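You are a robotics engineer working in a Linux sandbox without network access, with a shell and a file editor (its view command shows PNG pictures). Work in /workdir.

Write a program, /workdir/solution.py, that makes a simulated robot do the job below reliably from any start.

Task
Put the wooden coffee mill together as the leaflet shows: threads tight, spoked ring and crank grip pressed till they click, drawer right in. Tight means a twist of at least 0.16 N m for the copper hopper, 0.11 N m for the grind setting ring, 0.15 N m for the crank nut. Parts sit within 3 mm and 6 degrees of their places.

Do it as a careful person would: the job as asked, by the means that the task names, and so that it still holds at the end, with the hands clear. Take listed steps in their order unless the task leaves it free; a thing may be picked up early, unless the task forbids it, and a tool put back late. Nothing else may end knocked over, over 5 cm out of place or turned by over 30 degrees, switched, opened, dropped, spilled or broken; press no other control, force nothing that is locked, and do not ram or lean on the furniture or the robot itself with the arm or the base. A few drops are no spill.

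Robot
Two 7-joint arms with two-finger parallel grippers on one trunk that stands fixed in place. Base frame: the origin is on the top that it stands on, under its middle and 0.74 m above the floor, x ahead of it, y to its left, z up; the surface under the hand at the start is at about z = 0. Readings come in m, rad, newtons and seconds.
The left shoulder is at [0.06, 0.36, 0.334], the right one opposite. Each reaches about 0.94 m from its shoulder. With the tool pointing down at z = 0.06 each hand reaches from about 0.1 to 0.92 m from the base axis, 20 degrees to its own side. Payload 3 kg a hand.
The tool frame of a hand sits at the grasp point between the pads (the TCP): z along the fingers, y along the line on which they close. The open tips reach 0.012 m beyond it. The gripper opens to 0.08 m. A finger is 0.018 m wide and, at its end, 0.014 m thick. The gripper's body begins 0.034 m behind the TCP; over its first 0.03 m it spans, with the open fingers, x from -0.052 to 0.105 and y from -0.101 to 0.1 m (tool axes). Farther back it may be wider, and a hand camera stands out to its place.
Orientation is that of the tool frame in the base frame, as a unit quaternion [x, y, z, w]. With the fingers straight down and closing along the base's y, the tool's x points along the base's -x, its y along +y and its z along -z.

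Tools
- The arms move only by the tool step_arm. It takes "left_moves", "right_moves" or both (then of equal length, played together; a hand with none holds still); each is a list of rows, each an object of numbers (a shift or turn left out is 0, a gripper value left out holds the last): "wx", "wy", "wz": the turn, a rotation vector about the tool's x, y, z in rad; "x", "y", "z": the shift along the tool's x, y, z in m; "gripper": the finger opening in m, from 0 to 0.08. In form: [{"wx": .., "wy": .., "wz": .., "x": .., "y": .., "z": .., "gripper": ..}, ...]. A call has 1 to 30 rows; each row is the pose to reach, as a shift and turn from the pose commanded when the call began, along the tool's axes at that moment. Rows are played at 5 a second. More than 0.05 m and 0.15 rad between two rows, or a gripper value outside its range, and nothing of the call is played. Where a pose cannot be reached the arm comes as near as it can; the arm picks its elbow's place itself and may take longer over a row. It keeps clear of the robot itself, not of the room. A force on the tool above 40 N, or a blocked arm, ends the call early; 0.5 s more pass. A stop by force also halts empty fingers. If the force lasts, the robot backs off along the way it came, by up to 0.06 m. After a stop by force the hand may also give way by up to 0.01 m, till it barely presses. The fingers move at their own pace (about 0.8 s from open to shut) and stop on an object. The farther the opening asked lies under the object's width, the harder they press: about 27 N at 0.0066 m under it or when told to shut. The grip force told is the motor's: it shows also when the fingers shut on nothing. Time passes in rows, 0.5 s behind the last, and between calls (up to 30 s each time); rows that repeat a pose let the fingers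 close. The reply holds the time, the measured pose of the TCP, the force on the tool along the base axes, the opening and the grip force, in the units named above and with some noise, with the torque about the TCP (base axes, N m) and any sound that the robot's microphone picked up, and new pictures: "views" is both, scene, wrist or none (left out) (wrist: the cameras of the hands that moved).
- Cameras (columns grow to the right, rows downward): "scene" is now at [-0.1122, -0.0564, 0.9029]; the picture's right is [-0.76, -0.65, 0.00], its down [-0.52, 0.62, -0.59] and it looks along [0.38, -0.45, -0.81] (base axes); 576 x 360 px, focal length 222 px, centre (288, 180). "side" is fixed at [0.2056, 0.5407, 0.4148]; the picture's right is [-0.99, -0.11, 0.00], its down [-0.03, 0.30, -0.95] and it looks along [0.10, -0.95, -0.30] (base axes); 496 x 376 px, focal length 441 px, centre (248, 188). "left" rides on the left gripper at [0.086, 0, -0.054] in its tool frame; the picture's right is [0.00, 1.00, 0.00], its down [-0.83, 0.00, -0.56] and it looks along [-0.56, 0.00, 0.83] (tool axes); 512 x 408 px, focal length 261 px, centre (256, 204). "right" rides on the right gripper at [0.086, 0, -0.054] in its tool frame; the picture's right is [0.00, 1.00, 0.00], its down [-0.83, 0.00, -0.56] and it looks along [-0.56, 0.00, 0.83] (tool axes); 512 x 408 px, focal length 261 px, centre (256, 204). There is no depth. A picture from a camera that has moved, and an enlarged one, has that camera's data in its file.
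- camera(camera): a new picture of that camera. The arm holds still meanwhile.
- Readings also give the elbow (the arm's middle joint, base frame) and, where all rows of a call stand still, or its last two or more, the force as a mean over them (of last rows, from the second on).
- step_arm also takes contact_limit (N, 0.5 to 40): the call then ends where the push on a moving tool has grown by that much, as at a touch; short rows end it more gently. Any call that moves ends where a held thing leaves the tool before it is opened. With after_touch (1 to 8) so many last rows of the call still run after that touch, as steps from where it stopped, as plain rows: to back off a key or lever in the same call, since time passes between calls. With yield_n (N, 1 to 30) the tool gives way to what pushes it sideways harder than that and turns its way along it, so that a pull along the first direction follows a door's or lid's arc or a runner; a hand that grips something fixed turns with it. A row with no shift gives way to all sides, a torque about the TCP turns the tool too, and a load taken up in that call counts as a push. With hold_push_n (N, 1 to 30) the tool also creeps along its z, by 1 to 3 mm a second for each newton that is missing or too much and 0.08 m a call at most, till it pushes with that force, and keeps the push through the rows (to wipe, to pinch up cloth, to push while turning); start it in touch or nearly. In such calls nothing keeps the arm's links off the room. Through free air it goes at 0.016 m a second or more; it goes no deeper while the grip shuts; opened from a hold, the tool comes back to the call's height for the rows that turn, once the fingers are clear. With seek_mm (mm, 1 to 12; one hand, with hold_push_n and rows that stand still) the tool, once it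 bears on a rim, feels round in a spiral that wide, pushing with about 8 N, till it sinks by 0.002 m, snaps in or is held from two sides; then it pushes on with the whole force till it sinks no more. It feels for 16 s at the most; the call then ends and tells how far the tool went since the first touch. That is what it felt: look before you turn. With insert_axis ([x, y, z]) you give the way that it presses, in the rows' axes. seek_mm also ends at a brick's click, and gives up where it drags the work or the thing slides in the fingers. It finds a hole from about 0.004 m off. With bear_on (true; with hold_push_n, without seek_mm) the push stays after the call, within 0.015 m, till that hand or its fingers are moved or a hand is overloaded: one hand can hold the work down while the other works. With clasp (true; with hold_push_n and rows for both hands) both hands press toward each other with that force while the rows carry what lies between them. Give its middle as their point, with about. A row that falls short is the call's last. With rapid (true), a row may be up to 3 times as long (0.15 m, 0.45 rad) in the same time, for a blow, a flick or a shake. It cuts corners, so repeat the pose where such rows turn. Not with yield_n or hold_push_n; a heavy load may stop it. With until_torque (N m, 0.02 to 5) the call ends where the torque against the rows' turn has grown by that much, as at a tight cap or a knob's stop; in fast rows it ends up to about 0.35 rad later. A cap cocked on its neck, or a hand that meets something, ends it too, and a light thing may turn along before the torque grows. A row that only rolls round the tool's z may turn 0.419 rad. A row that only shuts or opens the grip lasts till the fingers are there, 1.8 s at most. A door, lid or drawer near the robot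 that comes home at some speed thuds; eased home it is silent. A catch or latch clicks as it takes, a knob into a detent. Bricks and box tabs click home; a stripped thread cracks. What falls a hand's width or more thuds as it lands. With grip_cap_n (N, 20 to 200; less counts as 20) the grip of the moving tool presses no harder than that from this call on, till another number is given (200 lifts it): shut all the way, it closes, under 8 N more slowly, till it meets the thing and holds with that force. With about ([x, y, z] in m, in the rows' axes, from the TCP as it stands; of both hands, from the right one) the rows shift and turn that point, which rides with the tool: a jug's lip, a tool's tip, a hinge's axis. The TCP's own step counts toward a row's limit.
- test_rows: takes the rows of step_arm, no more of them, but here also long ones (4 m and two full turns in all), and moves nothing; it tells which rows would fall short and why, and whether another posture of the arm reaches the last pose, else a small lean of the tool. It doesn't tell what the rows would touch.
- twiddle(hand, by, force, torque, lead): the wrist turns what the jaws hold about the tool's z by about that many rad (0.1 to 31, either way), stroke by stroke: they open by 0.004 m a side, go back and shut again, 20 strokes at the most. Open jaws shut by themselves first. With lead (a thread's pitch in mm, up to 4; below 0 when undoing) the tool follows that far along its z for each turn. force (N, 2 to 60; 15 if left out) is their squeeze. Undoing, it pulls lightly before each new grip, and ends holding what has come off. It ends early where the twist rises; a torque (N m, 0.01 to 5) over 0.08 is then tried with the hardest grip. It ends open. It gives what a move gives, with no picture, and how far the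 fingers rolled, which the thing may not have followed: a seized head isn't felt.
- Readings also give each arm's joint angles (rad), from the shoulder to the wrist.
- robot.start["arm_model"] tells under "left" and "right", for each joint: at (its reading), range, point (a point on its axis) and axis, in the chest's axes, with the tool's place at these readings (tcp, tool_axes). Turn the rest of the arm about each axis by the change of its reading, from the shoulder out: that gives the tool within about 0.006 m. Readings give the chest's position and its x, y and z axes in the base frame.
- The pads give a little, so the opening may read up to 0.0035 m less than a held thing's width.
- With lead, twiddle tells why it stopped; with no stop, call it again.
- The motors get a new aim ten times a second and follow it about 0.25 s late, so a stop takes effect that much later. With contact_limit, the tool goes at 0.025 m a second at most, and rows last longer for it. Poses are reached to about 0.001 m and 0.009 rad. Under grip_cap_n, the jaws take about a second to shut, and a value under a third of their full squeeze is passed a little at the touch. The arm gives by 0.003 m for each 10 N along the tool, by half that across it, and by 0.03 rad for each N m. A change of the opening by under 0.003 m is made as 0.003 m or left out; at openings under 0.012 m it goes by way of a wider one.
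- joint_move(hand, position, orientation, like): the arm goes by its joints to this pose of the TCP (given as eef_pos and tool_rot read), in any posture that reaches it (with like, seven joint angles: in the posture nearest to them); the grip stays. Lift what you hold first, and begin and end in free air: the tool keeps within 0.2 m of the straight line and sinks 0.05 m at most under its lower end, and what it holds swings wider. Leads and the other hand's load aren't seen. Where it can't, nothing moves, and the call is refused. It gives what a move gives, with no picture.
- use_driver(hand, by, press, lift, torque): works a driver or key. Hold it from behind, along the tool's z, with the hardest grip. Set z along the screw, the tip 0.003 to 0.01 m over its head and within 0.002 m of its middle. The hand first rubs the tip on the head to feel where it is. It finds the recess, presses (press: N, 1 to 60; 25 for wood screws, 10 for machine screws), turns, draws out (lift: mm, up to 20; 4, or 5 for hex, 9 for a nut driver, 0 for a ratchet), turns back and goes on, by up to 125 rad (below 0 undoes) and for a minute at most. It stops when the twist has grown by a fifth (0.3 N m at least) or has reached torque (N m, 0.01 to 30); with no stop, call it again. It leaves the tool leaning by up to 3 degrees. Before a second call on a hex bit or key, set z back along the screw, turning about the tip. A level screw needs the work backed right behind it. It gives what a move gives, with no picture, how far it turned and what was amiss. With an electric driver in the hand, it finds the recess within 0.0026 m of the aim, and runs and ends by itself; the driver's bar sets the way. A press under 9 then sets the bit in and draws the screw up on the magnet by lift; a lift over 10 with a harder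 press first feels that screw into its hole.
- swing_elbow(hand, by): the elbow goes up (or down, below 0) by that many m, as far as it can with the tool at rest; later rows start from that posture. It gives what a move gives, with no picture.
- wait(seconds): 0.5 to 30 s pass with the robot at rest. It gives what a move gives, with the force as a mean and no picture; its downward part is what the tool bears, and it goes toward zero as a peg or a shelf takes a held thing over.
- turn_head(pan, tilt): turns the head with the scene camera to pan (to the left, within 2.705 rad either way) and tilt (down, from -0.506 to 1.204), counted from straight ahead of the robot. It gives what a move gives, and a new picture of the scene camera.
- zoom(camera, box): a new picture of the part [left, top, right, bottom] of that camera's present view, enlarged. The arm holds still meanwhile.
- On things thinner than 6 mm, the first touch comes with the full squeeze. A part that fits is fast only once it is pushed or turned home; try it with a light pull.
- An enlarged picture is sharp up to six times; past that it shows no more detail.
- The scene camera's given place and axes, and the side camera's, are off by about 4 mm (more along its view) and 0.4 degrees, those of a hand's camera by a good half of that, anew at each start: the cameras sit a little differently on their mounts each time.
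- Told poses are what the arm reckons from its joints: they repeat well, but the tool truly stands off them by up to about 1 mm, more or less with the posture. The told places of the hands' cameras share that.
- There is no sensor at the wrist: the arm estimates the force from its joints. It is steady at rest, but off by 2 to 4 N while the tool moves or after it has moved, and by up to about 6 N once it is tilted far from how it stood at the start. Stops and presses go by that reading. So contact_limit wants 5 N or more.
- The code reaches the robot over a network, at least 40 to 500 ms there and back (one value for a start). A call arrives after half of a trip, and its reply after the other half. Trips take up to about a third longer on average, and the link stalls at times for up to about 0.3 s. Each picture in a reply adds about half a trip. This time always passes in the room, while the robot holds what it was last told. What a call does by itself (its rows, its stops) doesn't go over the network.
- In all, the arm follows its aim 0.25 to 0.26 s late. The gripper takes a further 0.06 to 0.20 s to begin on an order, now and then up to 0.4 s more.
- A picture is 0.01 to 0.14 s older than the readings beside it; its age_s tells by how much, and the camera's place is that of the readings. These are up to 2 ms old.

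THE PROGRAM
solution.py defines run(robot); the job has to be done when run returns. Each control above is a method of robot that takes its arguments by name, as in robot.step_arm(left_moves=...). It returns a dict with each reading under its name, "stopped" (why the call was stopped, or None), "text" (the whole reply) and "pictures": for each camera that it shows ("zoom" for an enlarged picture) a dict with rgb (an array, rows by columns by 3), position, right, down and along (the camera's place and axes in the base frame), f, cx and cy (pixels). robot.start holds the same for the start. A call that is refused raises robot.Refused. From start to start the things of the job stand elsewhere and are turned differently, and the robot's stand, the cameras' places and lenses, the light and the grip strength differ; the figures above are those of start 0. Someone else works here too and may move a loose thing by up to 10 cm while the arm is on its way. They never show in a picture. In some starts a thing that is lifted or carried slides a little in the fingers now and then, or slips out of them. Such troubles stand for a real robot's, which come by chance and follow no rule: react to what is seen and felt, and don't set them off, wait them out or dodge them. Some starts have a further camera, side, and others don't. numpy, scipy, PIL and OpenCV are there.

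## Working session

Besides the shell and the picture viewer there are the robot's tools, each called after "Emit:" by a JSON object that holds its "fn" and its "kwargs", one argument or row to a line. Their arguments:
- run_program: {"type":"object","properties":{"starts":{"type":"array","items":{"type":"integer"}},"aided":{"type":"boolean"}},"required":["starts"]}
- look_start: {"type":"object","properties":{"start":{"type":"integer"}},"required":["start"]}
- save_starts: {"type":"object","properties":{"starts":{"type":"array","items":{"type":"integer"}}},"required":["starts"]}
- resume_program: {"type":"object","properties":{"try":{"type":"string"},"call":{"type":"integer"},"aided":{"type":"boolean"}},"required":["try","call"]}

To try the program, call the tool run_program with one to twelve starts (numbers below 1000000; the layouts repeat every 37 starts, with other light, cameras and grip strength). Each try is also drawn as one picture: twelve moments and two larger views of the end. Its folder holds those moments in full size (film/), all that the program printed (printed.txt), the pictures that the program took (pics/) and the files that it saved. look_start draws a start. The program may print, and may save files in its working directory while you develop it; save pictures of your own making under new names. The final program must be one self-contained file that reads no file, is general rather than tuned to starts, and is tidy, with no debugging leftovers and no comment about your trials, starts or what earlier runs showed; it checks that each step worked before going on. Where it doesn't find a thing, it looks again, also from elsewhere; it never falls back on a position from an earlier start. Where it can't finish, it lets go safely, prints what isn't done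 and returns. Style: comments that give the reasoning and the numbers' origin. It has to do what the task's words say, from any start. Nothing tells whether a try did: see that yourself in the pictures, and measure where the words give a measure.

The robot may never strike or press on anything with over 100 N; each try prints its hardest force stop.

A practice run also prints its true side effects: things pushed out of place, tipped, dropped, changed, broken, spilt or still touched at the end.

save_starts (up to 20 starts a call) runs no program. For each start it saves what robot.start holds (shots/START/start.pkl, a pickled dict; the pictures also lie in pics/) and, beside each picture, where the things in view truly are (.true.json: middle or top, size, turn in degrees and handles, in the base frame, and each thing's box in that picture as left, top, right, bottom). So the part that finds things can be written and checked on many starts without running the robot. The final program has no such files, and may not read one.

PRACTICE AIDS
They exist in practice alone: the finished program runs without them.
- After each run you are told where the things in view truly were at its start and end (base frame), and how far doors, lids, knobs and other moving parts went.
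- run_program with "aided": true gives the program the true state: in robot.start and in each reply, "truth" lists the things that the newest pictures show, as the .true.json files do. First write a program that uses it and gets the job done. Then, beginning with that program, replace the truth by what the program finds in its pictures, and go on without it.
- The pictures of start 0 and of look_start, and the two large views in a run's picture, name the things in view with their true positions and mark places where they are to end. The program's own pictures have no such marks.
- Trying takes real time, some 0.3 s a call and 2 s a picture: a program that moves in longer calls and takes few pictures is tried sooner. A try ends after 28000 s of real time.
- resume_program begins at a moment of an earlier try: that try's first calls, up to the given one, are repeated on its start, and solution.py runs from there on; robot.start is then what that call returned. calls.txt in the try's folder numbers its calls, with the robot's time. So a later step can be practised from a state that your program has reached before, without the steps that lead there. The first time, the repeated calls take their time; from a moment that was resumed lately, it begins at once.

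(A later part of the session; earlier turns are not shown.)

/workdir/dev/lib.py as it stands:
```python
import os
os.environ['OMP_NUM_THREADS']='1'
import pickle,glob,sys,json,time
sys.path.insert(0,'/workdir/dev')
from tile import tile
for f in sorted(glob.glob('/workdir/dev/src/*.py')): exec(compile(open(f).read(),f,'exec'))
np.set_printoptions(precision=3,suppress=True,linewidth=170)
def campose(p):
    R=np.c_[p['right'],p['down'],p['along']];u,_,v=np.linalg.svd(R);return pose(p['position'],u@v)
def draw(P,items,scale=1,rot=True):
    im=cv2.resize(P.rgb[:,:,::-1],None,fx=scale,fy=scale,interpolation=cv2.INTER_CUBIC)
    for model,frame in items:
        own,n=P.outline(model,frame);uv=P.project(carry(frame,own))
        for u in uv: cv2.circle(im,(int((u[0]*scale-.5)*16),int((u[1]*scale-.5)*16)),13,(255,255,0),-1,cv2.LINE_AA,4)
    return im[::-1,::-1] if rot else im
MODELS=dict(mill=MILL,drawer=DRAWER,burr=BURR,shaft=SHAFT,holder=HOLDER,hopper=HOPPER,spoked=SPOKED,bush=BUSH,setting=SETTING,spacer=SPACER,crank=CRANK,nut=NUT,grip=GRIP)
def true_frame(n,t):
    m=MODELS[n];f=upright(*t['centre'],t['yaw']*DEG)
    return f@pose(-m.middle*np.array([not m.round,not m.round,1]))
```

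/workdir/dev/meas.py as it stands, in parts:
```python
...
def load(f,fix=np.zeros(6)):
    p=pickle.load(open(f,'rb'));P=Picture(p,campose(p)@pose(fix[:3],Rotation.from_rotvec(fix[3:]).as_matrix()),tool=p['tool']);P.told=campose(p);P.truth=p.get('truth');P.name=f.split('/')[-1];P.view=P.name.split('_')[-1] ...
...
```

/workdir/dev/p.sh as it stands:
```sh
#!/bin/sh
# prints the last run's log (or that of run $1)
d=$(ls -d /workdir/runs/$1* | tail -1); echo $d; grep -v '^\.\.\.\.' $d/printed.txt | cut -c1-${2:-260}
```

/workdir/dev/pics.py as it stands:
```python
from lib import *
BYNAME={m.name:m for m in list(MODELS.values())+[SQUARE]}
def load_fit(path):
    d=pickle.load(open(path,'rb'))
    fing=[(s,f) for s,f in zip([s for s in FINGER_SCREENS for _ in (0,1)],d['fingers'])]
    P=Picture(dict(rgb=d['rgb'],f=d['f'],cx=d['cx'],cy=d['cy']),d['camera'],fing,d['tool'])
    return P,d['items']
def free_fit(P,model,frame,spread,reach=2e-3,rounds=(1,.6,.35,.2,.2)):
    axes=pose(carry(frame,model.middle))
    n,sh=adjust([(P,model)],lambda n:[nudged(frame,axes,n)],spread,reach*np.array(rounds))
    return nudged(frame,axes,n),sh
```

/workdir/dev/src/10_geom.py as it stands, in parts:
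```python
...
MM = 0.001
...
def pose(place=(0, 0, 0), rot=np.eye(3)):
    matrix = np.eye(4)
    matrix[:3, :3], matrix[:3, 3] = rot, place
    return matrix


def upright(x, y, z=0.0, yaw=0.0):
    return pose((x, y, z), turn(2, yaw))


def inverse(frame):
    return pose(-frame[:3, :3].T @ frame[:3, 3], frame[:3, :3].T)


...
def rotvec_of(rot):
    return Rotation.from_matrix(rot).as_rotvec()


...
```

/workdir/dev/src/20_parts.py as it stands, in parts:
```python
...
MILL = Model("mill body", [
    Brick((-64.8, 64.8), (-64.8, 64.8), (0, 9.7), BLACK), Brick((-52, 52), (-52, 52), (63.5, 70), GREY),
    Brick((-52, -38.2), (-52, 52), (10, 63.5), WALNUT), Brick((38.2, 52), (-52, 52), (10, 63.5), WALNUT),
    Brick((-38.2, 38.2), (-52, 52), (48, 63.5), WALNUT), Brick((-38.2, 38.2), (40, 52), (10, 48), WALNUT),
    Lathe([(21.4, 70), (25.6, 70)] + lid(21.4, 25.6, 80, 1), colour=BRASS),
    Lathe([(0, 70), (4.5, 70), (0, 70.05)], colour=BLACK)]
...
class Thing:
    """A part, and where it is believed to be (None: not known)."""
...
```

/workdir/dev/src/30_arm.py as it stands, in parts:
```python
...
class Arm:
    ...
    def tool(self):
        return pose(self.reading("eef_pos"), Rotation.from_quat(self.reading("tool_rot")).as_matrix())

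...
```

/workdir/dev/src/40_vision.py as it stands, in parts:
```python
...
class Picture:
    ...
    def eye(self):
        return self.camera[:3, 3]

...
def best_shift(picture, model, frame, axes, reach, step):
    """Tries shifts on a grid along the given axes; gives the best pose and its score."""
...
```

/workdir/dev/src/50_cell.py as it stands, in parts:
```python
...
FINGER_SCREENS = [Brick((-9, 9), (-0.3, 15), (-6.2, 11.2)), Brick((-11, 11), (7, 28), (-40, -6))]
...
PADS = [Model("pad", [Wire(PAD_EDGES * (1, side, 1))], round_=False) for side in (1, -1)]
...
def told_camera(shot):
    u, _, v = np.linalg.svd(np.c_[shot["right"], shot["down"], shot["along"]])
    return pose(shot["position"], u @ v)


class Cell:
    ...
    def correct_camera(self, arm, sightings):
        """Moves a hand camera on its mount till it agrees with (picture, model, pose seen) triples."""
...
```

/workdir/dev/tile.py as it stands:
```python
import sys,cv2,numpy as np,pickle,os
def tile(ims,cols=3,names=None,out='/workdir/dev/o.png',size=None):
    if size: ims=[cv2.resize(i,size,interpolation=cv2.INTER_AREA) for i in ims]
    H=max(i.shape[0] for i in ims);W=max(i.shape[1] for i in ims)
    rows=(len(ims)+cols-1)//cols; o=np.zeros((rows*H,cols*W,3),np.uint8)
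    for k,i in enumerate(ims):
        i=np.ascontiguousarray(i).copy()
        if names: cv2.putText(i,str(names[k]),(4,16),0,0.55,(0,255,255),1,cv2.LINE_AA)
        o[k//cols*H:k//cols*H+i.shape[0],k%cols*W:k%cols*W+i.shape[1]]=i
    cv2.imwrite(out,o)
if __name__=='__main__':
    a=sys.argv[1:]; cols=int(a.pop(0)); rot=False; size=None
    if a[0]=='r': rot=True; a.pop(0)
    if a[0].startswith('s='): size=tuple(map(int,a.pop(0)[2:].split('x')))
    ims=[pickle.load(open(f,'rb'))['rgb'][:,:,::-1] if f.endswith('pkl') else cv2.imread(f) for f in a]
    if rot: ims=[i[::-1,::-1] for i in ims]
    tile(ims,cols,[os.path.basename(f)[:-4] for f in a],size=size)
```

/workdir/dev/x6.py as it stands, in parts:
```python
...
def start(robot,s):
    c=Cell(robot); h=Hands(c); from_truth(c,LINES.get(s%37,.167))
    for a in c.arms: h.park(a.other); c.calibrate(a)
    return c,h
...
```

```bash
cd /workdir; dev/p.sh 034_start28 180 | sed -n '/ring burr/,$p' | head -40; grep RESULT /tmp/feas/all.txt
```

```text
[70] ===== ring burr
[70] plan ring burr left cost 1.6+1.1 w42 pitch 0 in way [] uses [('l', 1.1), ('r', 1.7)] 0.7s
[73]   fit014 ring burr at [ 254.95 -182.37   -0.21] yaw 140.0 tilt 0.0 share 0.95
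[80]   fit015 in hand moved [-6.51  0.04  3.24] [ 0.74 -1.65 -0.21] [0.69, 0.8, 0.73, 0.82]
[81]   fit016 mill at [ 393.03 -115.36   -0.02] yaw -91.8 tilt 0.0 share 0.86
[81]   guide [0. 0. 0.]
[83] step_arm l {'contact_limit': 7.0} [ 389.6 -111.3  103. ] F [0.1, 1.5, 0.3] T [0.06, 0.03, 0.04] w 41.4 | stopped in row 17 (left hand): touch
[84] step_arm l {'contact_limit': 7.0} [ 389.8 -111.4  103. ] F [0.0, 1.1, 1.1] T [0.12, 0.02, 0.05] w 41.4 | stopped in row 7 (left hand): touch
[86] step_arm l {'contact_limit': 7.0} [ 388.7 -110.8  103.2] F [-0.8, 0.3, 0.0] T [0.18, -0.03, -0.11] w 41.4 | stopped in row 9 (left hand): touch
[87] step_arm l {'contact_limit': 7.0} [ 389.2 -110.6  103.2] F [-1.1, 0.2, -0.3] T [0.21, -0.06, -0.11] w 41.4 | stopped in row 6 (left hand): touch
[89]   fit017 in hand moved [ 1.4   0.29 -0.49] [ 0.13  2.15 -0.18] [0.76, 0.77, 0.79, 0.76]
[90]   fit018 mill at [ 393.01 -115.28   -0.18] yaw -91.7 tilt 0.0 share 0.87
[90]   guide [0. 0. 0.]
[92] step_arm l {'contact_limit': 7.0} [ 389.5 -111.9  103. ] F [0.3, 1.0, 1.9] T [-0.03, 0.09, -0.03] w 41.4 | stopped in row 16 (left hand): touch
[93] step_arm l {'contact_limit': 7.0} [ 389.5 -112.1  102.8] F [0.9, 0.9, 1.6] T [-0.05, 0.11, -0.04] w 41.4 | stopped in row 7 (left hand): touch
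[95] step_arm l {'contact_limit': 7.0} [ 389.5 -112.5  102.3] F [0.3, 0.7, 2.2] T [0.0, 0.02, -0.09] w 41.4 | stopped in row 9 (left hand): touch
[96] step_arm l {'contact_limit': 7.0} [ 389.3 -112.3  102.4] F [0.2, 0.1, 2.7] T [0.03, -0.02, -0.12] w 41.4 | stopped in row 6 (left hand): touch
[98] step_arm l {'contact_limit': 7.0} [ 388.8 -110.9  102.8] F [1.4, 0.9, 0.4] T [-0.06, 0.04, -0.17] w 41.4 | stopped in row 10 (left hand): touch
[99] step_arm l {'contact_limit': 7.0} [ 388.8 -110.4  102.9] F [2.0, 0.5, 0.8] T [0.03, 0.08, -0.14] w 41.4 | stopped in row 7 (left hand): touch
[101]   fit019 in hand moved [ 4.53  0.59 -2.07] [-0.15  5.97 -0.24] [0.73, 0.89, 0.76, 0.76]
[102]   fit020 mill at [ 392.98 -115.34   -0.25] yaw -91.8 tilt 0.0 share 0.86
[102]   guide [0. 0. 0.]
[104] step_arm l {'contact_limit': 7.0} [ 390.3 -114.2  101.2] F [0.9, -0.6, 0.7] T [0.1, 0.09, -0.2] w 41.4 | stopped in row 16 (left hand): touch
[105] step_arm l {'contact_limit': 7.0} [ 389.6 -113.5  101.6] F [0.9, -0.2, 1.6] T [0.06, 0.12, -0.22] w 41.4 | stopped in row 6 (left hand): touch
[107] step_arm l {'contact_limit': 7.0} [ 390.5 -113.1  101.8] F [0.0, 0.4, 0.7] T [0.03, 0.07, -0.24] w 41.4 | stopped in row 8 (left hand): touch
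[108] step_arm l {'contact_limit': 7.0} [ 390.3 -112.9  101.8] F [0.1, -0.5, 0.3] T [0.13, 0.05, -0.28] w 41.4 | stopped in row 7 (left hand): touch
[110] step_arm l {'contact_limit': 7.0} [ 390.2 -113.6  101.5] F [0.3, 0.0, -0.2] T [0.03, 0.15, -0.21] w 41.4 | stopped in row 9 (left hand): touch
[111] step_arm l {'contact_limit': 7.0} [ 390.1 -113.3  101.5] F [0.9, -0.8, 0.0] T [0.04, 0.21, -0.13] w 41.4 | stopped in row 7 (left hand): touch
[113] step_arm l {'contact_limit': 7.0} [ 390.8 -114.2  101.1] F [-0.1, -0.7, -0.7] T [0.07, 0.22, -0.04] w 41.4 | stopped in row 10 (left hand): touch
[114] step_arm l {'contact_limit': 7.0} [ 391.6 -115.9   98.8] F [2.7, -3.3, -1.5] T [0.1, 0.17, -0.02] w 41.4 | stopped in row 9 (left hand): touch
[115] step_arm l {'contact_limit': 7.0} [ 391.3 -115.6   99.9] F [1.3, -2.2, 0.4] T [0.12, 0.23, -0.07] w 41.4 | stopped in row 5 (left hand): touch
[117] step_arm l {'contact_limit': 7.0} [ 388.8 -111.1  102.3] F [0.7, 0.0, 1.0] T [0.19, 0.21, 0.03] w 41.4 | stopped in row 7 (left hand): touch
[118] step_arm l {'contact_limit': 7.0} [ 389.4 -111.7  102.3] F [0.7, 0.4, 1.0] T [0.24, 0.16, -0.04] w 41.4 | stopped in row 7 (left hand): touch
[120]   fit021 in hand moved [ 2.18  0.33 -1.16] [-0.57  5.62  0.07] [0.72, 0.97, 0.84, 0.83]
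[121]   fit022 mill at [ 392.82 -115.34   -0.22] yaw -91.7 tilt 0.0 share 0.85
[121]   guide [0. 0. 0.]
[123] step_arm l {'contact_limit': 7.0} [ 390.5 -113.7  100.8] F [1.6, 0.5, 0.0] T [0.02, 0.0, -0.02] w 41.4 | stopped in row 14 (left hand): touch
[124] step_arm l {'contact_limit': 7.0} [ 390.6 -113.7  100.2] F [1.8, -1.5, -0.5] T [0.0, -0.02, -0.03] w 41.2 | stopped in row 10 (left hand): touch
[126] step_arm l {'contact_limit': 7.0} [ 390.5 -113.9  100.2] F [-0.6, -0.8, 0.4] T [0.17, -0.07, -0.14] w 41.2 | stopped in row 7 (left hand): touch
[127] step_arm l {'contact_limit': 7.0} [ 390.6 -114.    99.9] F [0.5, -1.1, 0.0] T [0.08, -0.02, -0.17] w 41.2 | stopped in row 8 (left hand): touch
RESULT 0 FAIL Trouble('no hand can take the bronze bush to its place') 28s
RESULT 1 ok 63s 336 calls
RESULT 2 FAIL Trouble('no hand can take the crank grip to its place') 68s
RESULT 3 ok 31s 326 calls
RESULT 4 ok 20s 321 calls
RESULT 5 ok 33s 325 calls
RESULT 6 ok 26s 306 calls
RESULT 7 FAIL Trouble('no hand can take the crank grip to its place') 20s
RESULT 8 ok 18s 287 calls
RESULT 9 ok 29s 335 calls
RESULT 10 ok 32s 340 calls
RESULT 11 FAIL Trouble('no hand can take the bronze bush to its place') 17s
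RESULT 12 ok 24s 303 calls
```

```bash
cd /workdir/runs; python3 ../dev/tile.py 3 034_start8/fit008*.jpg 034_start8/fit012*.jpg 034_start8/fit015*.jpg 034_start8/fit017*.jpg 034_start28/fit015*.jpg 034_start28/fit019*.jpg; for n in 3 21 28; do ../dev/p.sh 034_start$n 150 | grep -E "calibrated|in hand|landed|guide \[ *-?[0-9]\.[0-9]|TROUBLE|square"; done
```

```text
[11] calibrated left [ 1.14  1.01 -1.99] [ 2.92 -1.01 -0.14] mill [ 421.77 -133.43    0.05] -91.40414713635747
[24] calibrated right [-1.08 -0.08  6.28] [-2.12 -0.85  2.73] mill [ 423.87 -133.52   -0.91] -91.62241467223912
[33]   fit008 in hand moved [-1.07 -0.11  0.11] [ 0.03 -0.36  0.01] [0.87, 0.88, 0.87, 0.83]
[56]   fit011 in hand moved [-0.19 -0.45  0.03] [ 0.06  0.17 -0.  ] [0.83, 0.82, 0.81, 0.76]
[69] TROUBLE the hand met something on its way to the drawer
[86]   fit017 in hand moved [ 1.17 -0.33 -0.11] [ 0.12  0.47 -0.02] [0.83, 0.75, 0.81, 0.82]
[112]   fit020 in hand moved [-0.36 -0.44 -0.63] [ 0.13  0.43 -0.01] [0.92, 0.92, 0.92, 0.92]
[132]   fit023 in hand moved [-0.4   0.05  0.03] [-0.    0.11 -0.  ] [0.91, 0.92, 0.83, 0.84]
[137]   landed ring burr [ 0.01 -0.73 70.45]
[153]   fit026 in hand moved [34.89 -0.09 -3.29] [-0.1  23.84  0.2 ] [0.77, 0.81, 0.77, 0.78]
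[162]   fit028 in hand moved [-35.24  -0.44   7.73] [  0.21 -18.8    0.02] [0.72, 0.83, 0.79, 0.78]
[165]   landed burr shaft [ 0.63 -0.7  55.36]
[183]   fit031 in hand moved [-1.54  0.04  0.4 ] [-0.15 -0.48 -0.16] [0.83, 0.91, 0.9, 0.83]
[188]   landed copper hopper [-0.54 -1.09 74.27]
[245]   fit034 in hand moved [ 1.45 -0.4   2.09] [-0.02  3.5  -0.1 ] [0.68, 0.9, 0.91, 0.88]
[254]   fit036 in hand moved [-0.12 -0.05 -0.06] [ 0.07 -0.64  0.04] [0.87, 0.9, 0.89, 0.9]
[266]   fit038 in hand moved [0.06 0.01 0.01] [-0.02  0.18 -0.01] [0.87, 0.9, 0.89, 0.88]
[275]   landed spoked ring [ -0.55   1.48 120.95]
[293]   fit041 in hand moved [ 1.1  -0.48  0.73] [0.14 0.77 0.  ] [0.89, 0.89, 0.89, 0.89]
[295]   guide [-0.02 -0.64  0.  ]
[299]   landed bronze bush [  0.33   0.71 123.98]
[314]   fit045 in hand moved [-0.2  -0.36  1.31] [-0.03 -0.54  0.05] [0.72, 0.81, 0.83, 0.71]
[316]   guide [-0.01 -1.19  0.  ]
[319]   landed grind setting ring [  0.88   0.51 135.38]
[337]   fit049 in hand moved [ 1.64 -0.49  0.7 ] [ 0.37  0.62 -0.  ] [0.53, 0.8, 0.79, 0.74]
[339]   guide [-0.31  0.27  0.  ]
[343]   landed crank spacer [ -0.61   1.14 152.34]
[351] square -5.44708565487788 [ 427.28 -134.45   57.08] pic 53
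[362]   fit055 in hand moved [-1.9   0.31  1.  ] [ 0.16 -0.35  0.07] [0.85, 0.89, 0.78, 0.74]
[364]   guide [-0.39 -0.11  0.  ]
[372]   fit058 in hand moved [-0.13  0.03  0.09] [ 0.23 -0.02  0.03] [0.91, 0.91, 0.8, 0.74]
[374]   guide [-0.21 -0.47  0.  ]
[385]   fit061 in hand moved [-0.12 -0.    0.03] [0.19 0.03 0.04] [0.89, 0.89, 0.81, 0.77]
[387]   guide [-0.32 -0.27  0.  ]
[404]   fit064 in hand moved [ 0.09 -0.09  0.03] [-0.11  0.02 -0.11] [0.9, 0.9, 0.8, 0.74]
[406]   guide [-0.13 -0.37  0.  ]
[423]   fit067 in hand moved [-0.05  0.21 -0.05] [-0.52  0.04  0.14] [0.88, 0.87, 0.82, 0.72]
[425]   guide [ 0.22 -0.35  0.  ]
[436]   fit070 in hand moved [-0.54 -0.27  0.27] [-0.13 -0.04 -0.26] [0.87, 0.87, 0.82, 0.74]
[438]   guide [0.5  0.08 0.  ]
[448] TROUBLE the crank does not go down to its place
    a=_lo(s,t); say('  landed',t,s.foot(a)*1e3); return a
[11] calibrated left [ 0.84  0.47 -6.62] [-4.56  2.44  0.27] mill [ 392.45 -103.45   -1.64] -87.53168963083576
[24] calibrated right [ 3.91 -1.25  4.67] [ 2.5   0.6  -0.04] mill [ 390.13 -103.83   -1.12] -87.90875816201691
[33]   fit008 in hand moved [ 0.03  0.43 -0.03] [0.23 0.36 0.13] [0.94, 0.94, 0.94, 0.94]
[56]   fit012 in hand moved [-2.29  0.45  1.51] [-0.15  2.57 -0.16] [0.66, 0.83, 0.8, 0.78]
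[80]   fit015 in hand moved [0.12 0.38 0.86] [-0.1   0.11 -0.  ] [0.95, 0.95, 0.95, 0.95]
[89]   fit017 in hand moved [0.09 0.   0.03] [0.07 0.6  0.  ] [0.94, 0.94, 0.94, 0.78]
[101]   fit019 in hand moved [ 0.02 -0.03 -0.01] [ 0.08  0.28 -0.  ] [0.95, 0.95, 0.76, 0.72]
[119]   fit021 in hand moved [ 0.15 -0.   -0.02] [0.02 0.57 0.  ] [0.95, 0.94, 0.95, 0.75]
[137]   fit023 in hand moved [ 0.16 -0.04 -0.06] [ 0.09  0.6  -0.  ] [0.93, 0.93, 0.93, 0.79]
[145]   landed ring burr [-1.25 -2.12 70.72]
[160]   fit026 in hand moved [0.11 0.52 0.07] [ 0.05  0.27 -0.01] [0.78, 0.74, 0.66, 0.8]
[164]   landed burr shaft [-0.15  0.44 59.04]
[177]   fit029 in hand moved [-1.    0.21 -0.24] [ 0.25 -0.38  0.38] [0.88, 0.84, 0.91, 0.73]
[182]   landed copper hopper [ 0.48  0.21 75.  ]
[236]   fit032 in hand moved [-0.71  0.52 -0.03] [0.19 0.39 0.22] [0.89, 0.89, 0.9, 0.81]
[241]   landed spoked ring [  1.13   0.79 123.86]
[263]   fit035 in hand moved [-0.73  0.76 -0.45] [-0.95  0.12  0.01] [0.94, 0.94, 0.94, 0.94]
[265]   guide [-0.08 -0.46 -0.  ]
[273]   fit038 in hand moved [-0.31  0.01  0.28] [-0.04  0.03  0.  ] [0.93, 0.93, 0.93, 0.93]
[275]   guide [-0.15 -0.4  -0.  ]
[286]   landed bronze bush [  0.47  -1.51 126.2 ]
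[300]   fit042 in hand moved [-3.71  0.46  1.85] [-0.08 -0.49 -0.16] [0.83, 0.88, 0.88, 0.82]
[302]   guide [ 0.02 -0.41 -0.  ]
[310]   fit045 in hand moved [ 0.12  0.01 -0.1 ] [ 0.01  0.   -0.01] [0.89, 0.88, 0.83, 0.89]
[312]   guide [ 0.01  0.22 -0.  ]
[323]   fit048 in hand moved [-0.03 -0.   -0.03] [ 0.02 -0.15 -0.  ] [0.88, 0.88, 0.88, 0.87]
[325]   guide [ 0.02  0.49 -0.  ]
[337]   landed grind setting ring [  1.7   -0.18 138.74]
[356]   fit052 in hand moved [-3.77  0.45  1.2 ] [-0.39 -0.09 -0.21] [0.39, 0.89, 0.89, 0.89]
[358]   guide [-0.05  0.33 -0.  ]
[367]   fit055 in hand moved [-0.04  0.02 -0.01] [-0.12 -0.36 -0.04] [0.85, 0.88, 0.87, 0.88]
[369]   guide [ 0.98  1.24 -0.  ]
[380]   fit058 in hand moved [ 0.04 -0.   -0.06] [-0.04 -0.26 -0.01] [0.85, 0.88, 0.88, 0.88]
[382]   guide [ 0.41  0.59 -0.  ]
[399]   fit061 in hand moved [-0.    0.04 -0.05] [-0.1  -0.5  -0.04] [0.85, 0.88, 0.88, 0.88]
[401]   guide [ 0.18  0.46 -0.  ]
[418]   fit064 in hand moved [-0.06  0.01 -0.03] [-0.05 -0.76 -0.02] [0.86, 0.89, 0.89, 0.89]
[426]   landed crank spacer [  0.87  -1.55 151.6 ]
[433] square -16.207917114603024 [ 389.61 -100.27   57.66] pic 68
[444]   fit070 in hand moved [-0.53  0.35 -0.45] [-0.31  1.68 -0.02] [0.92, 0.91, 0.87, 0.78]
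[446]   guide [ 0.24 -0.23 -0.  ]
[454]   fit073 in hand moved [-0.55  0.08  0.4 ] [0.15 0.36 0.31] [0.93, 0.91, 0.91, 0.9]
[456]   guide [ 0.8 -1.1 -0. ]
[466]   landed crank [  1.06   1.6  161.95]
[478]   fit077 in hand moved [-2.44  0.33  1.08] [-0.47 -1.94 -0.05] [0.85, 0.89, 0.88, 0.85]
[480]   guide [-0.08  0.02 -0.  ]
[482]   landed crank nut [  0.24  -0.59 174.59]
[519]   fit084 in hand moved [-3.98  0.19  0.13] [-0.43 -5.14 -0.91] [0.62, 0.94, 0.96, 0.94]
[539]   fit087 in hand moved [0.51 0.73 0.31] [-1.73  0.09 -0.01] [0.94, 0.92, 0.92, 0.95]
[541]   guide [-0.05  0.23  0.  ]
[543]   landed crank grip [-71.35 -11.42 171.19]
[11] calibrated left [0.71 1.37 3.83] [-0.03  2.02 -1.57] mill [ 389.74 -115.74   -1.16] -91.98606448318509
[24] calibrated right [0.08 1.33 1.45] [ 6.61 -0.23  1.44] mill [ 387.18 -117.16   -0.66] -92.20182378279797
[37]   fit008 in hand moved [ 0.29  0.79 -0.34] [-0.49  0.61 -0.01] [0.78, 0.8, 0.8, 0.8]
[55]   fit012 in hand moved [ 0.68  1.21 -0.21] [-0.55  0.44 -0.5 ] [0.76, 0.76, 0.6, 0.66]
[80]   fit015 in hand moved [-6.51  0.04  3.24] [ 0.74 -1.65 -0.21] [0.69, 0.8, 0.73, 0.82]
[89]   fit017 in hand moved [ 1.4   0.29 -0.49] [ 0.13  2.15 -0.18] [0.76, 0.77, 0.79, 0.76]
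[101]   fit019 in hand moved [ 4.53  0.59 -2.07] [-0.15  5.97 -0.24] [0.73, 0.89, 0.76, 0.76]
[120]   fit021 in hand moved [ 2.18  0.33 -1.16] [-0.57  5.62  0.07] [0.72, 0.97, 0.84, 0.83]
[138]   fit023 in hand moved [ 3.29 -0.29 -1.51] [ 0.8  14.59 -0.31] [0.57, 0.96, 0.88, 0.81]
[150]   fit025 in hand moved [-3.67  0.38  1.44] [ -1.17 -12.68   0.49] [0.71, 0.95, 0.95, 0.82]
[162] TROUBLE the ring burr does not go down to its place
    a=_lo(s,t); say('  landed',t,s.foot(a)*1e3); return a
```

View /workdir/dev/o.png

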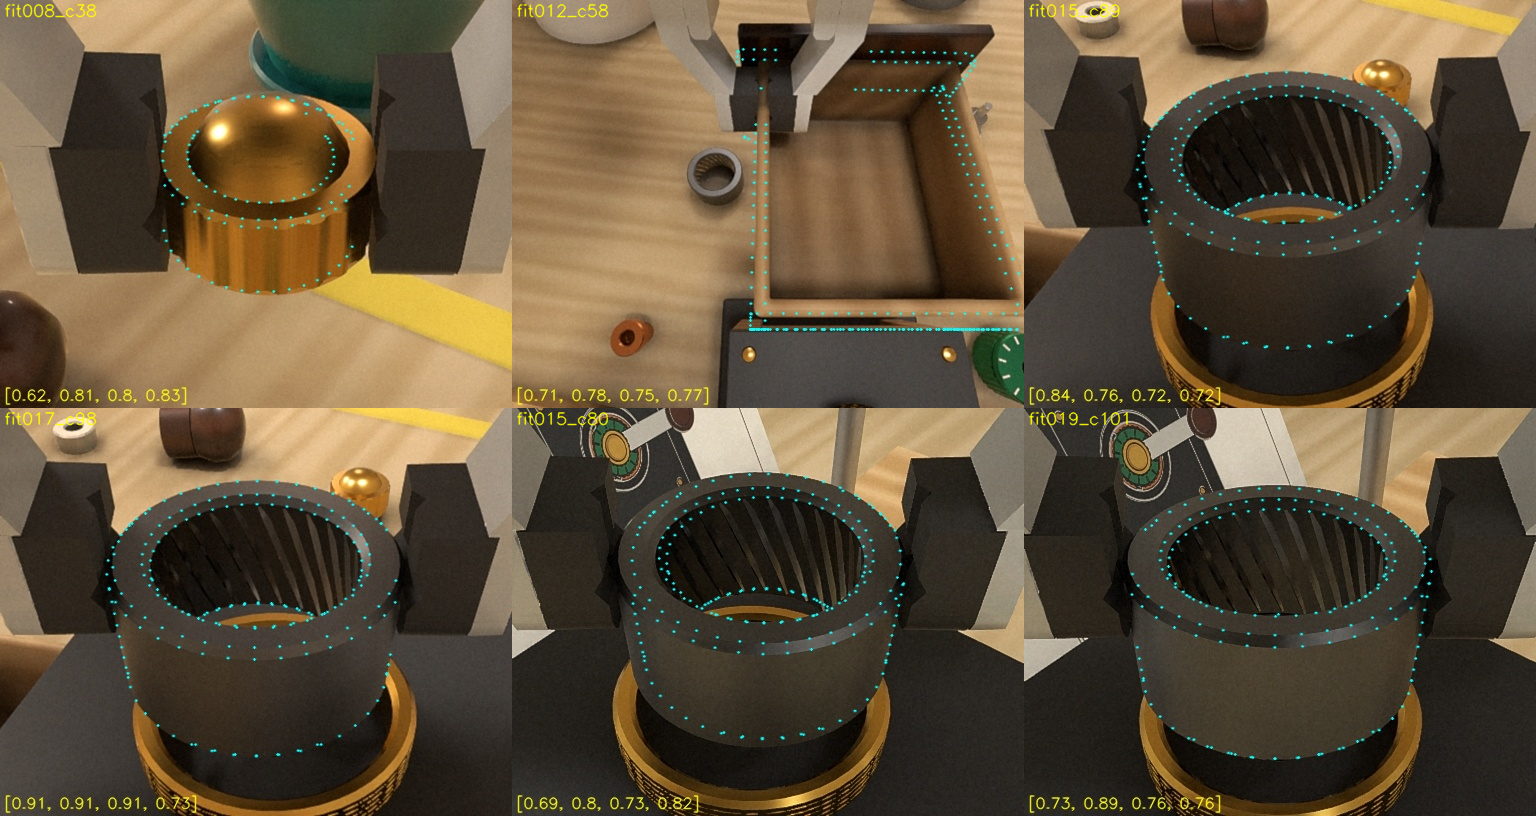

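```bash
cd /workdir/runs; ls 034_start8/pics | head -20; cat 034_start8/pics/$(ls 034_start8/pics | grep zoom.json | head -1); head -30 034_start8/calls.txt | cut -c1-160; cat ../dev/t4.py ../dev/t5.py
```

```text
000_left.json
000_left.png
000_right.json
000_right.png
000_scene.json
000_scene.png
000_side.json
000_side.png
006_zoom.json
006_zoom.png
007_zoom.json
007_zoom.png
010_zoom.json
010_zoom.png
013_zoom.json
013_zoom.png
015_zoom.json
015_zoom.png
022_zoom.json
022_zoom.png
{"position": [0.5946, 0.1368, 0.3609], "right": [-0.0011, 1.0, -0.0007], "down": [0.8264, 0.0013, 0.5631], "along": [0.5631, 0.0, -0.8264], "f": 916.2, "cx": -203.4, "cy": -173.0, "age_s": 0.026}1 1.1 s joint_move
2 2.6 s joint_move
3 4.0 s joint_move
4 4.7 s step_arm
5 5.0 s zoom
6 5.2 s zoom
7 8.4 s joint_move
8 8.5 s zoom
9 12.9 s joint_move
10 12.9 s zoom
11 17.3 s joint_move
12 17.3 s zoom
13 20.9 s joint_move
14 23.1 s joint_move
15 24.6 s joint_move
16 25.3 s step_arm
17 25.4 s zoom
18 25.5 s zoom
19 29.1 s joint_move
20 30.2 s joint_move
21 30.3 s zoom
22 34.6 s joint_move
23 34.6 s zoom
24 38.9 s joint_move
25 39.0 s zoom
26 46.0 s joint_move
27 48.2 s joint_move
28 50.3 s joint_move
29 54.0 s joint_move
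30 56.8 s joint_move
from off import *
DEV.verbose=False
for n in map(int,sys.argv[1:]):
  c=cell_of(n); j=Job(c); j.square=0
  for m in list(SEATS)[:-1]: j.note_fitted(c.things[m],SEATS[m])
  for A in c.arms:
    for a in c.arms: c.robot.put(a.side,REST); 
    c.reply=dict(c.robot.state)
    h=HOLDS[NUT][0]
    w=j.best_way(A,j.work_on(NUT,.02)(h.tool),h.opening,c.things[NUT])
    q=A.follow(w.posture,between(w.tools[0],w.tools[1],.01,.1))[0][-1,0]; c.robot.put(A.side,q); c.reply=dict(c.robot.state); H=A.other
    c.fixtures.append(round_block(pose(A.tool[:3,3]),.116,(0.027,0.15))); blocks=c.blocks()
    print('start',n,'nut by',A.side,q,'mill',c.mill.frame[:2,3])
    for down in (0,15):
      for roll in (0,90,180,270):
        row=''
        for hd in np.arange(0,360,20):
            rot=hand_rot(hd*DEG,(90-down)*DEG)@turn(2,roll*DEG); inward=unit(rot[:,2]*(1,1,0)); tool=pose(j.on_mill(0,0,163)-.075*inward,rot)
            ok=len(H.postures(tool))>0
            g=min(c.gaps(swept([tool],H.hand_balls(0)),c.standing()).values())
            b=H.best_posture([shifted(tool,-.06*inward),tool],blocks,q) if ok and g>.002 else None
            row+=' %4.1f'%b[0] if b else '   ik' if not ok else ' hand' if g<=.002 else '    -'
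        print(down,'%3d'%roll,row)
    c.fixtures.pop()
from pics import *
class A: pass
for f,m in(('030_start3/fit022',BURR),('030_start3/fit018',BURR),('030_start8/fit024',SPOKED),('030_start28/fit040',CRANK),('030_start21/fit050',GRIP)):
    P,it=load_fit('../runs/'+f+'.pkl'); a=A(); a.load=Thing(m); a.tool=P.tool; a.in_hand=inverse(P.tool)@it[0][1]; b=a.in_hand
    h=Hands(SimpleNamespace(look=lambda *k:P)); t=time.time(); h.see_load(a); d=a.in_hand@inverse(b)
    print(f,(a.in_hand-b)[:3,3]*1e3,rotvec_of(d[:3,:3])/DEG,'%.1fs'%(time.time()-t)); A.ims=getattr(A,'ims',[])+[draw(P,[(m,P.tool@a.in_hand)])]
tile([A.ims[i] for i in(0,2,3)],3)
```

```bash
cd /workdir/dev; cat > cal.py <<'E'
from lib import *
def shots_of(run):
    out=[]
    for f in sorted(glob.glob(f'/workdir/runs/{run}/pics/*_zoom.json')):
        d=json.load(open(f)); d['png']=f[:-4]+'png'; out.append(d)
    return out
def rgb(d): d['rgb']=cv2.imread(d['png'])[:,:,::-1].copy(); return d
MOUNT=pose((.086,0,-.054),np.array([[0,-.8264,-.5631],[1,0,0],[0,-.5631,.8264]]))
def mount_of(n,side):
    s=pickle.load(open(f'/workdir/shots/{n%37}/start.pkl','rb'))
    return inverse(pose(s[side+'_eef_pos'],Rotation.from_quat(s[side+'_tool_rot']).as_matrix()))@told_camera(s['pictures'][side])
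def picture(d,mount,err=np.eye(4),width=.08):
    cam=told_camera(rgb(d)); tool=cam@inverse(mount)
    fingers=[(solid,tool@upright(0,0,0,side)@pose((0,width/2,0))) for solid in FINGER_SCREENS for side in(0,np.pi)]
    return Picture(d,cam@err,fingers,tool)
def errs(run):
    E={}
    for l in open(f'/workdir/runs/{run}/printed.txt'):
        if 'calibrated' in l:
            v=[float(x) for x in re.findall(r'-?\d+\.\d*',l)]; E[l.split()[2]]=pose(np.array(v[:3])*MM,Rotation.from_rotvec(np.array(v[3:6])*1e-3).as_matrix())
    return E
if __name__=='__main__':
    ims=[]
    for n,side in((8,'left'),(21,'left'),(28,'left'),(3,'right')):
        run=f'034_start{n}'; S=shots_of(run)[5*(side=='right'):]; m=mount_of(n,side); e=errs(run)[side]
        for k in(0,1):
            P=picture(S[k],m,e); P.screens=[]; ims.append(draw(P,[(PADS[k],P.tool)]))
    tile(ims,4,size=(448,357))
E
python3 cal.py
```

```text
(no output)
```

View /workdir/dev/o.png

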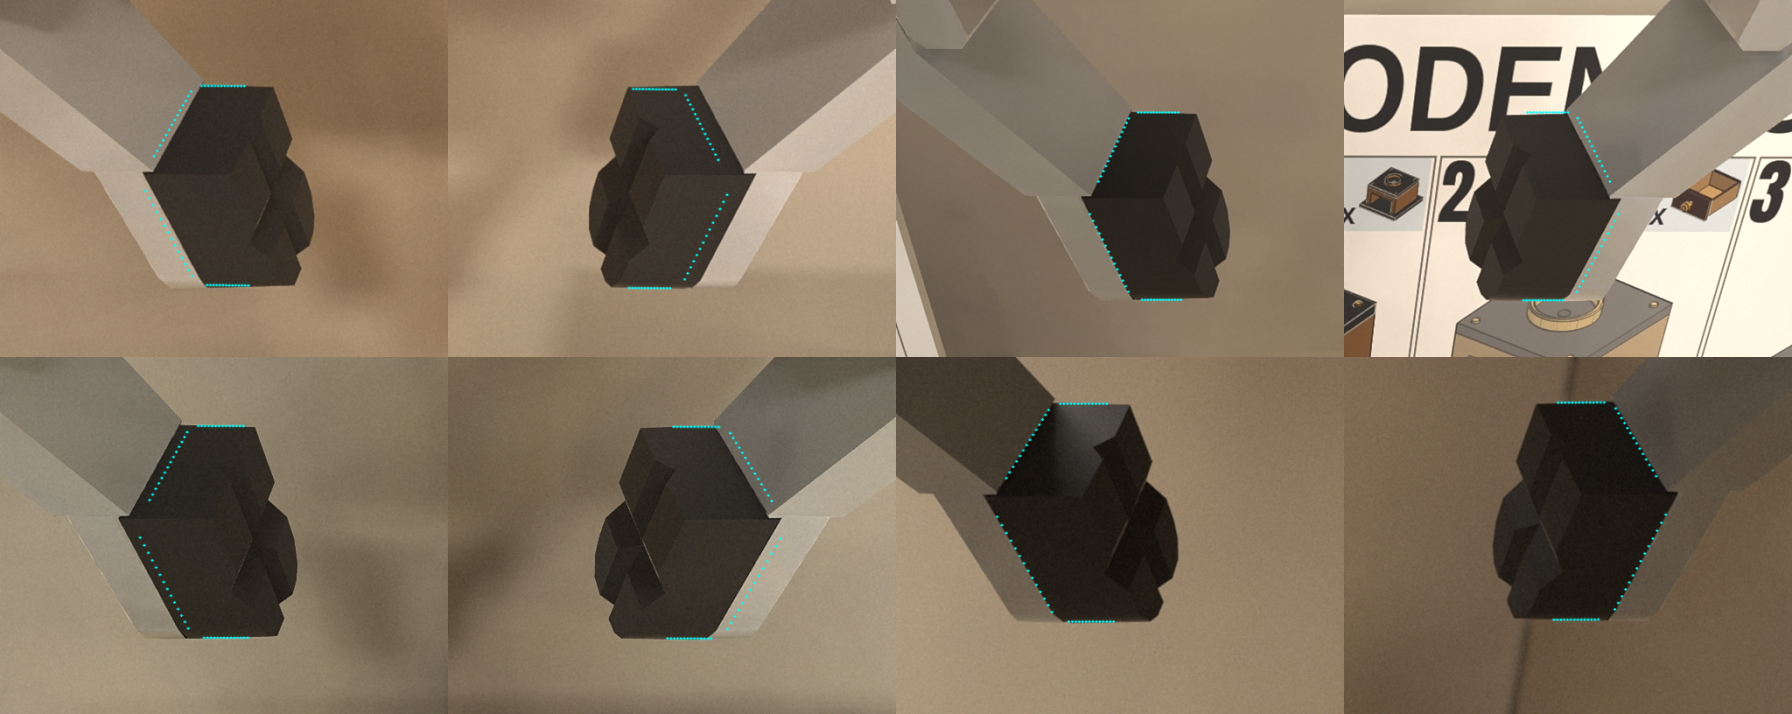

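```bash
cd /workdir/dev; cat > t.py <<'E'
from cal import *
ims=[]
for n,side in((8,'left'),(21,'left'),(28,'left'),(3,'left'),(8,'right'),(21,'right'),(28,'right'),(3,'right')):
    run=f'034_start{n}'; S=shots_of(run)[5*(side=='right'):]; m=mount_of(n,side)
    sight=[]
    for k in(0,1):
        P=picture(S[k],m); P.screens=[]
        seen,sc=best_shift(P,PADS[k],P.tool,P.camera[:3,:2].T,10*MM,.5*MM); sight.append((P,PADS[k],seen))
        print(n,side,k,(seen-P.tool)[:3,3]@P.camera[:3,:3]*1e3,'%.2f'%sc,end=' | ')
        if side=='left': ims.append(draw(P,[(PADS[k],seen)]))
    c=SimpleNamespace(mill=Thing(MILL,np.eye(4)),mount_error={1:np.eye(4)},set_mill=lambda f:None)
    Cell.correct_camera(c,1,sight); e=c.mount_error[1]; print(e[:3,3]*1e3,rotvec_of(e[:3,:3])*1e3)
    if side=='left': ims+=[draw(P,[(pad,P.tool)]) for P,pad,_ in sight]
tile(ims,4,size=(384,306))
E
python3 t.py
```

```text
8 left 0 [-0.5 -1.   0. ] 0.99 | 8 left 1 [ 0.  -1.5  0. ] 0.98 | [ 0.269  1.039 -0.286] [-0.46  -0.716 -1.799]
21 left 0 [-4.5 -4.   0. ] 0.69 | 21 left 1 [ 3.5 -4.   0. ] 0.70 | [ 0.788  0.623 -7.432] [-1.17  -0.952 -0.628]
28 left 0 [ 2.5  0.5 -0. ] 0.88 | 28 left 1 [-2.5  0.  -0. ] 0.72 | [-0.267  1.47   3.855] [ 0.744  0.209 -1.418]
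3 left 0 [-2.  -1.5 -0. ] 0.99 | 3 left 1 [-1.  -1.5 -0. ] 0.91 | [ 1.469  1.162 -0.732] [-0.97   0.111 -1.285]
8 right 0 [2.  0.5 0. ] 0.97 | 8 right 1 [4. 1. 0.] 0.97 | [-2.897 -1.432 -1.648] [1.171 0.077 4.429]
21 right 0 [ 0.  3. -0.] 0.74 | 21 right 1 [-7.5  4.  -0. ] 0.73 | [ 3.272 -0.633  5.978] [0.934 1.334 0.964]
28 right 0 [ 1.5 -0.   0. ] 0.93 | 28 right 1 [-2.  0. -0.] 0.93 | [0.245 1.46  3.046] [0.38  1.204 1.052]
3 right 0 [ 5.5  2.  -0. ] 0.68 | 3 right 1 [-2.5  2.5 -0. ] 0.68 | [-1.094  0.185  6.34 ] [ 0.001 -0.201  2.762]
```

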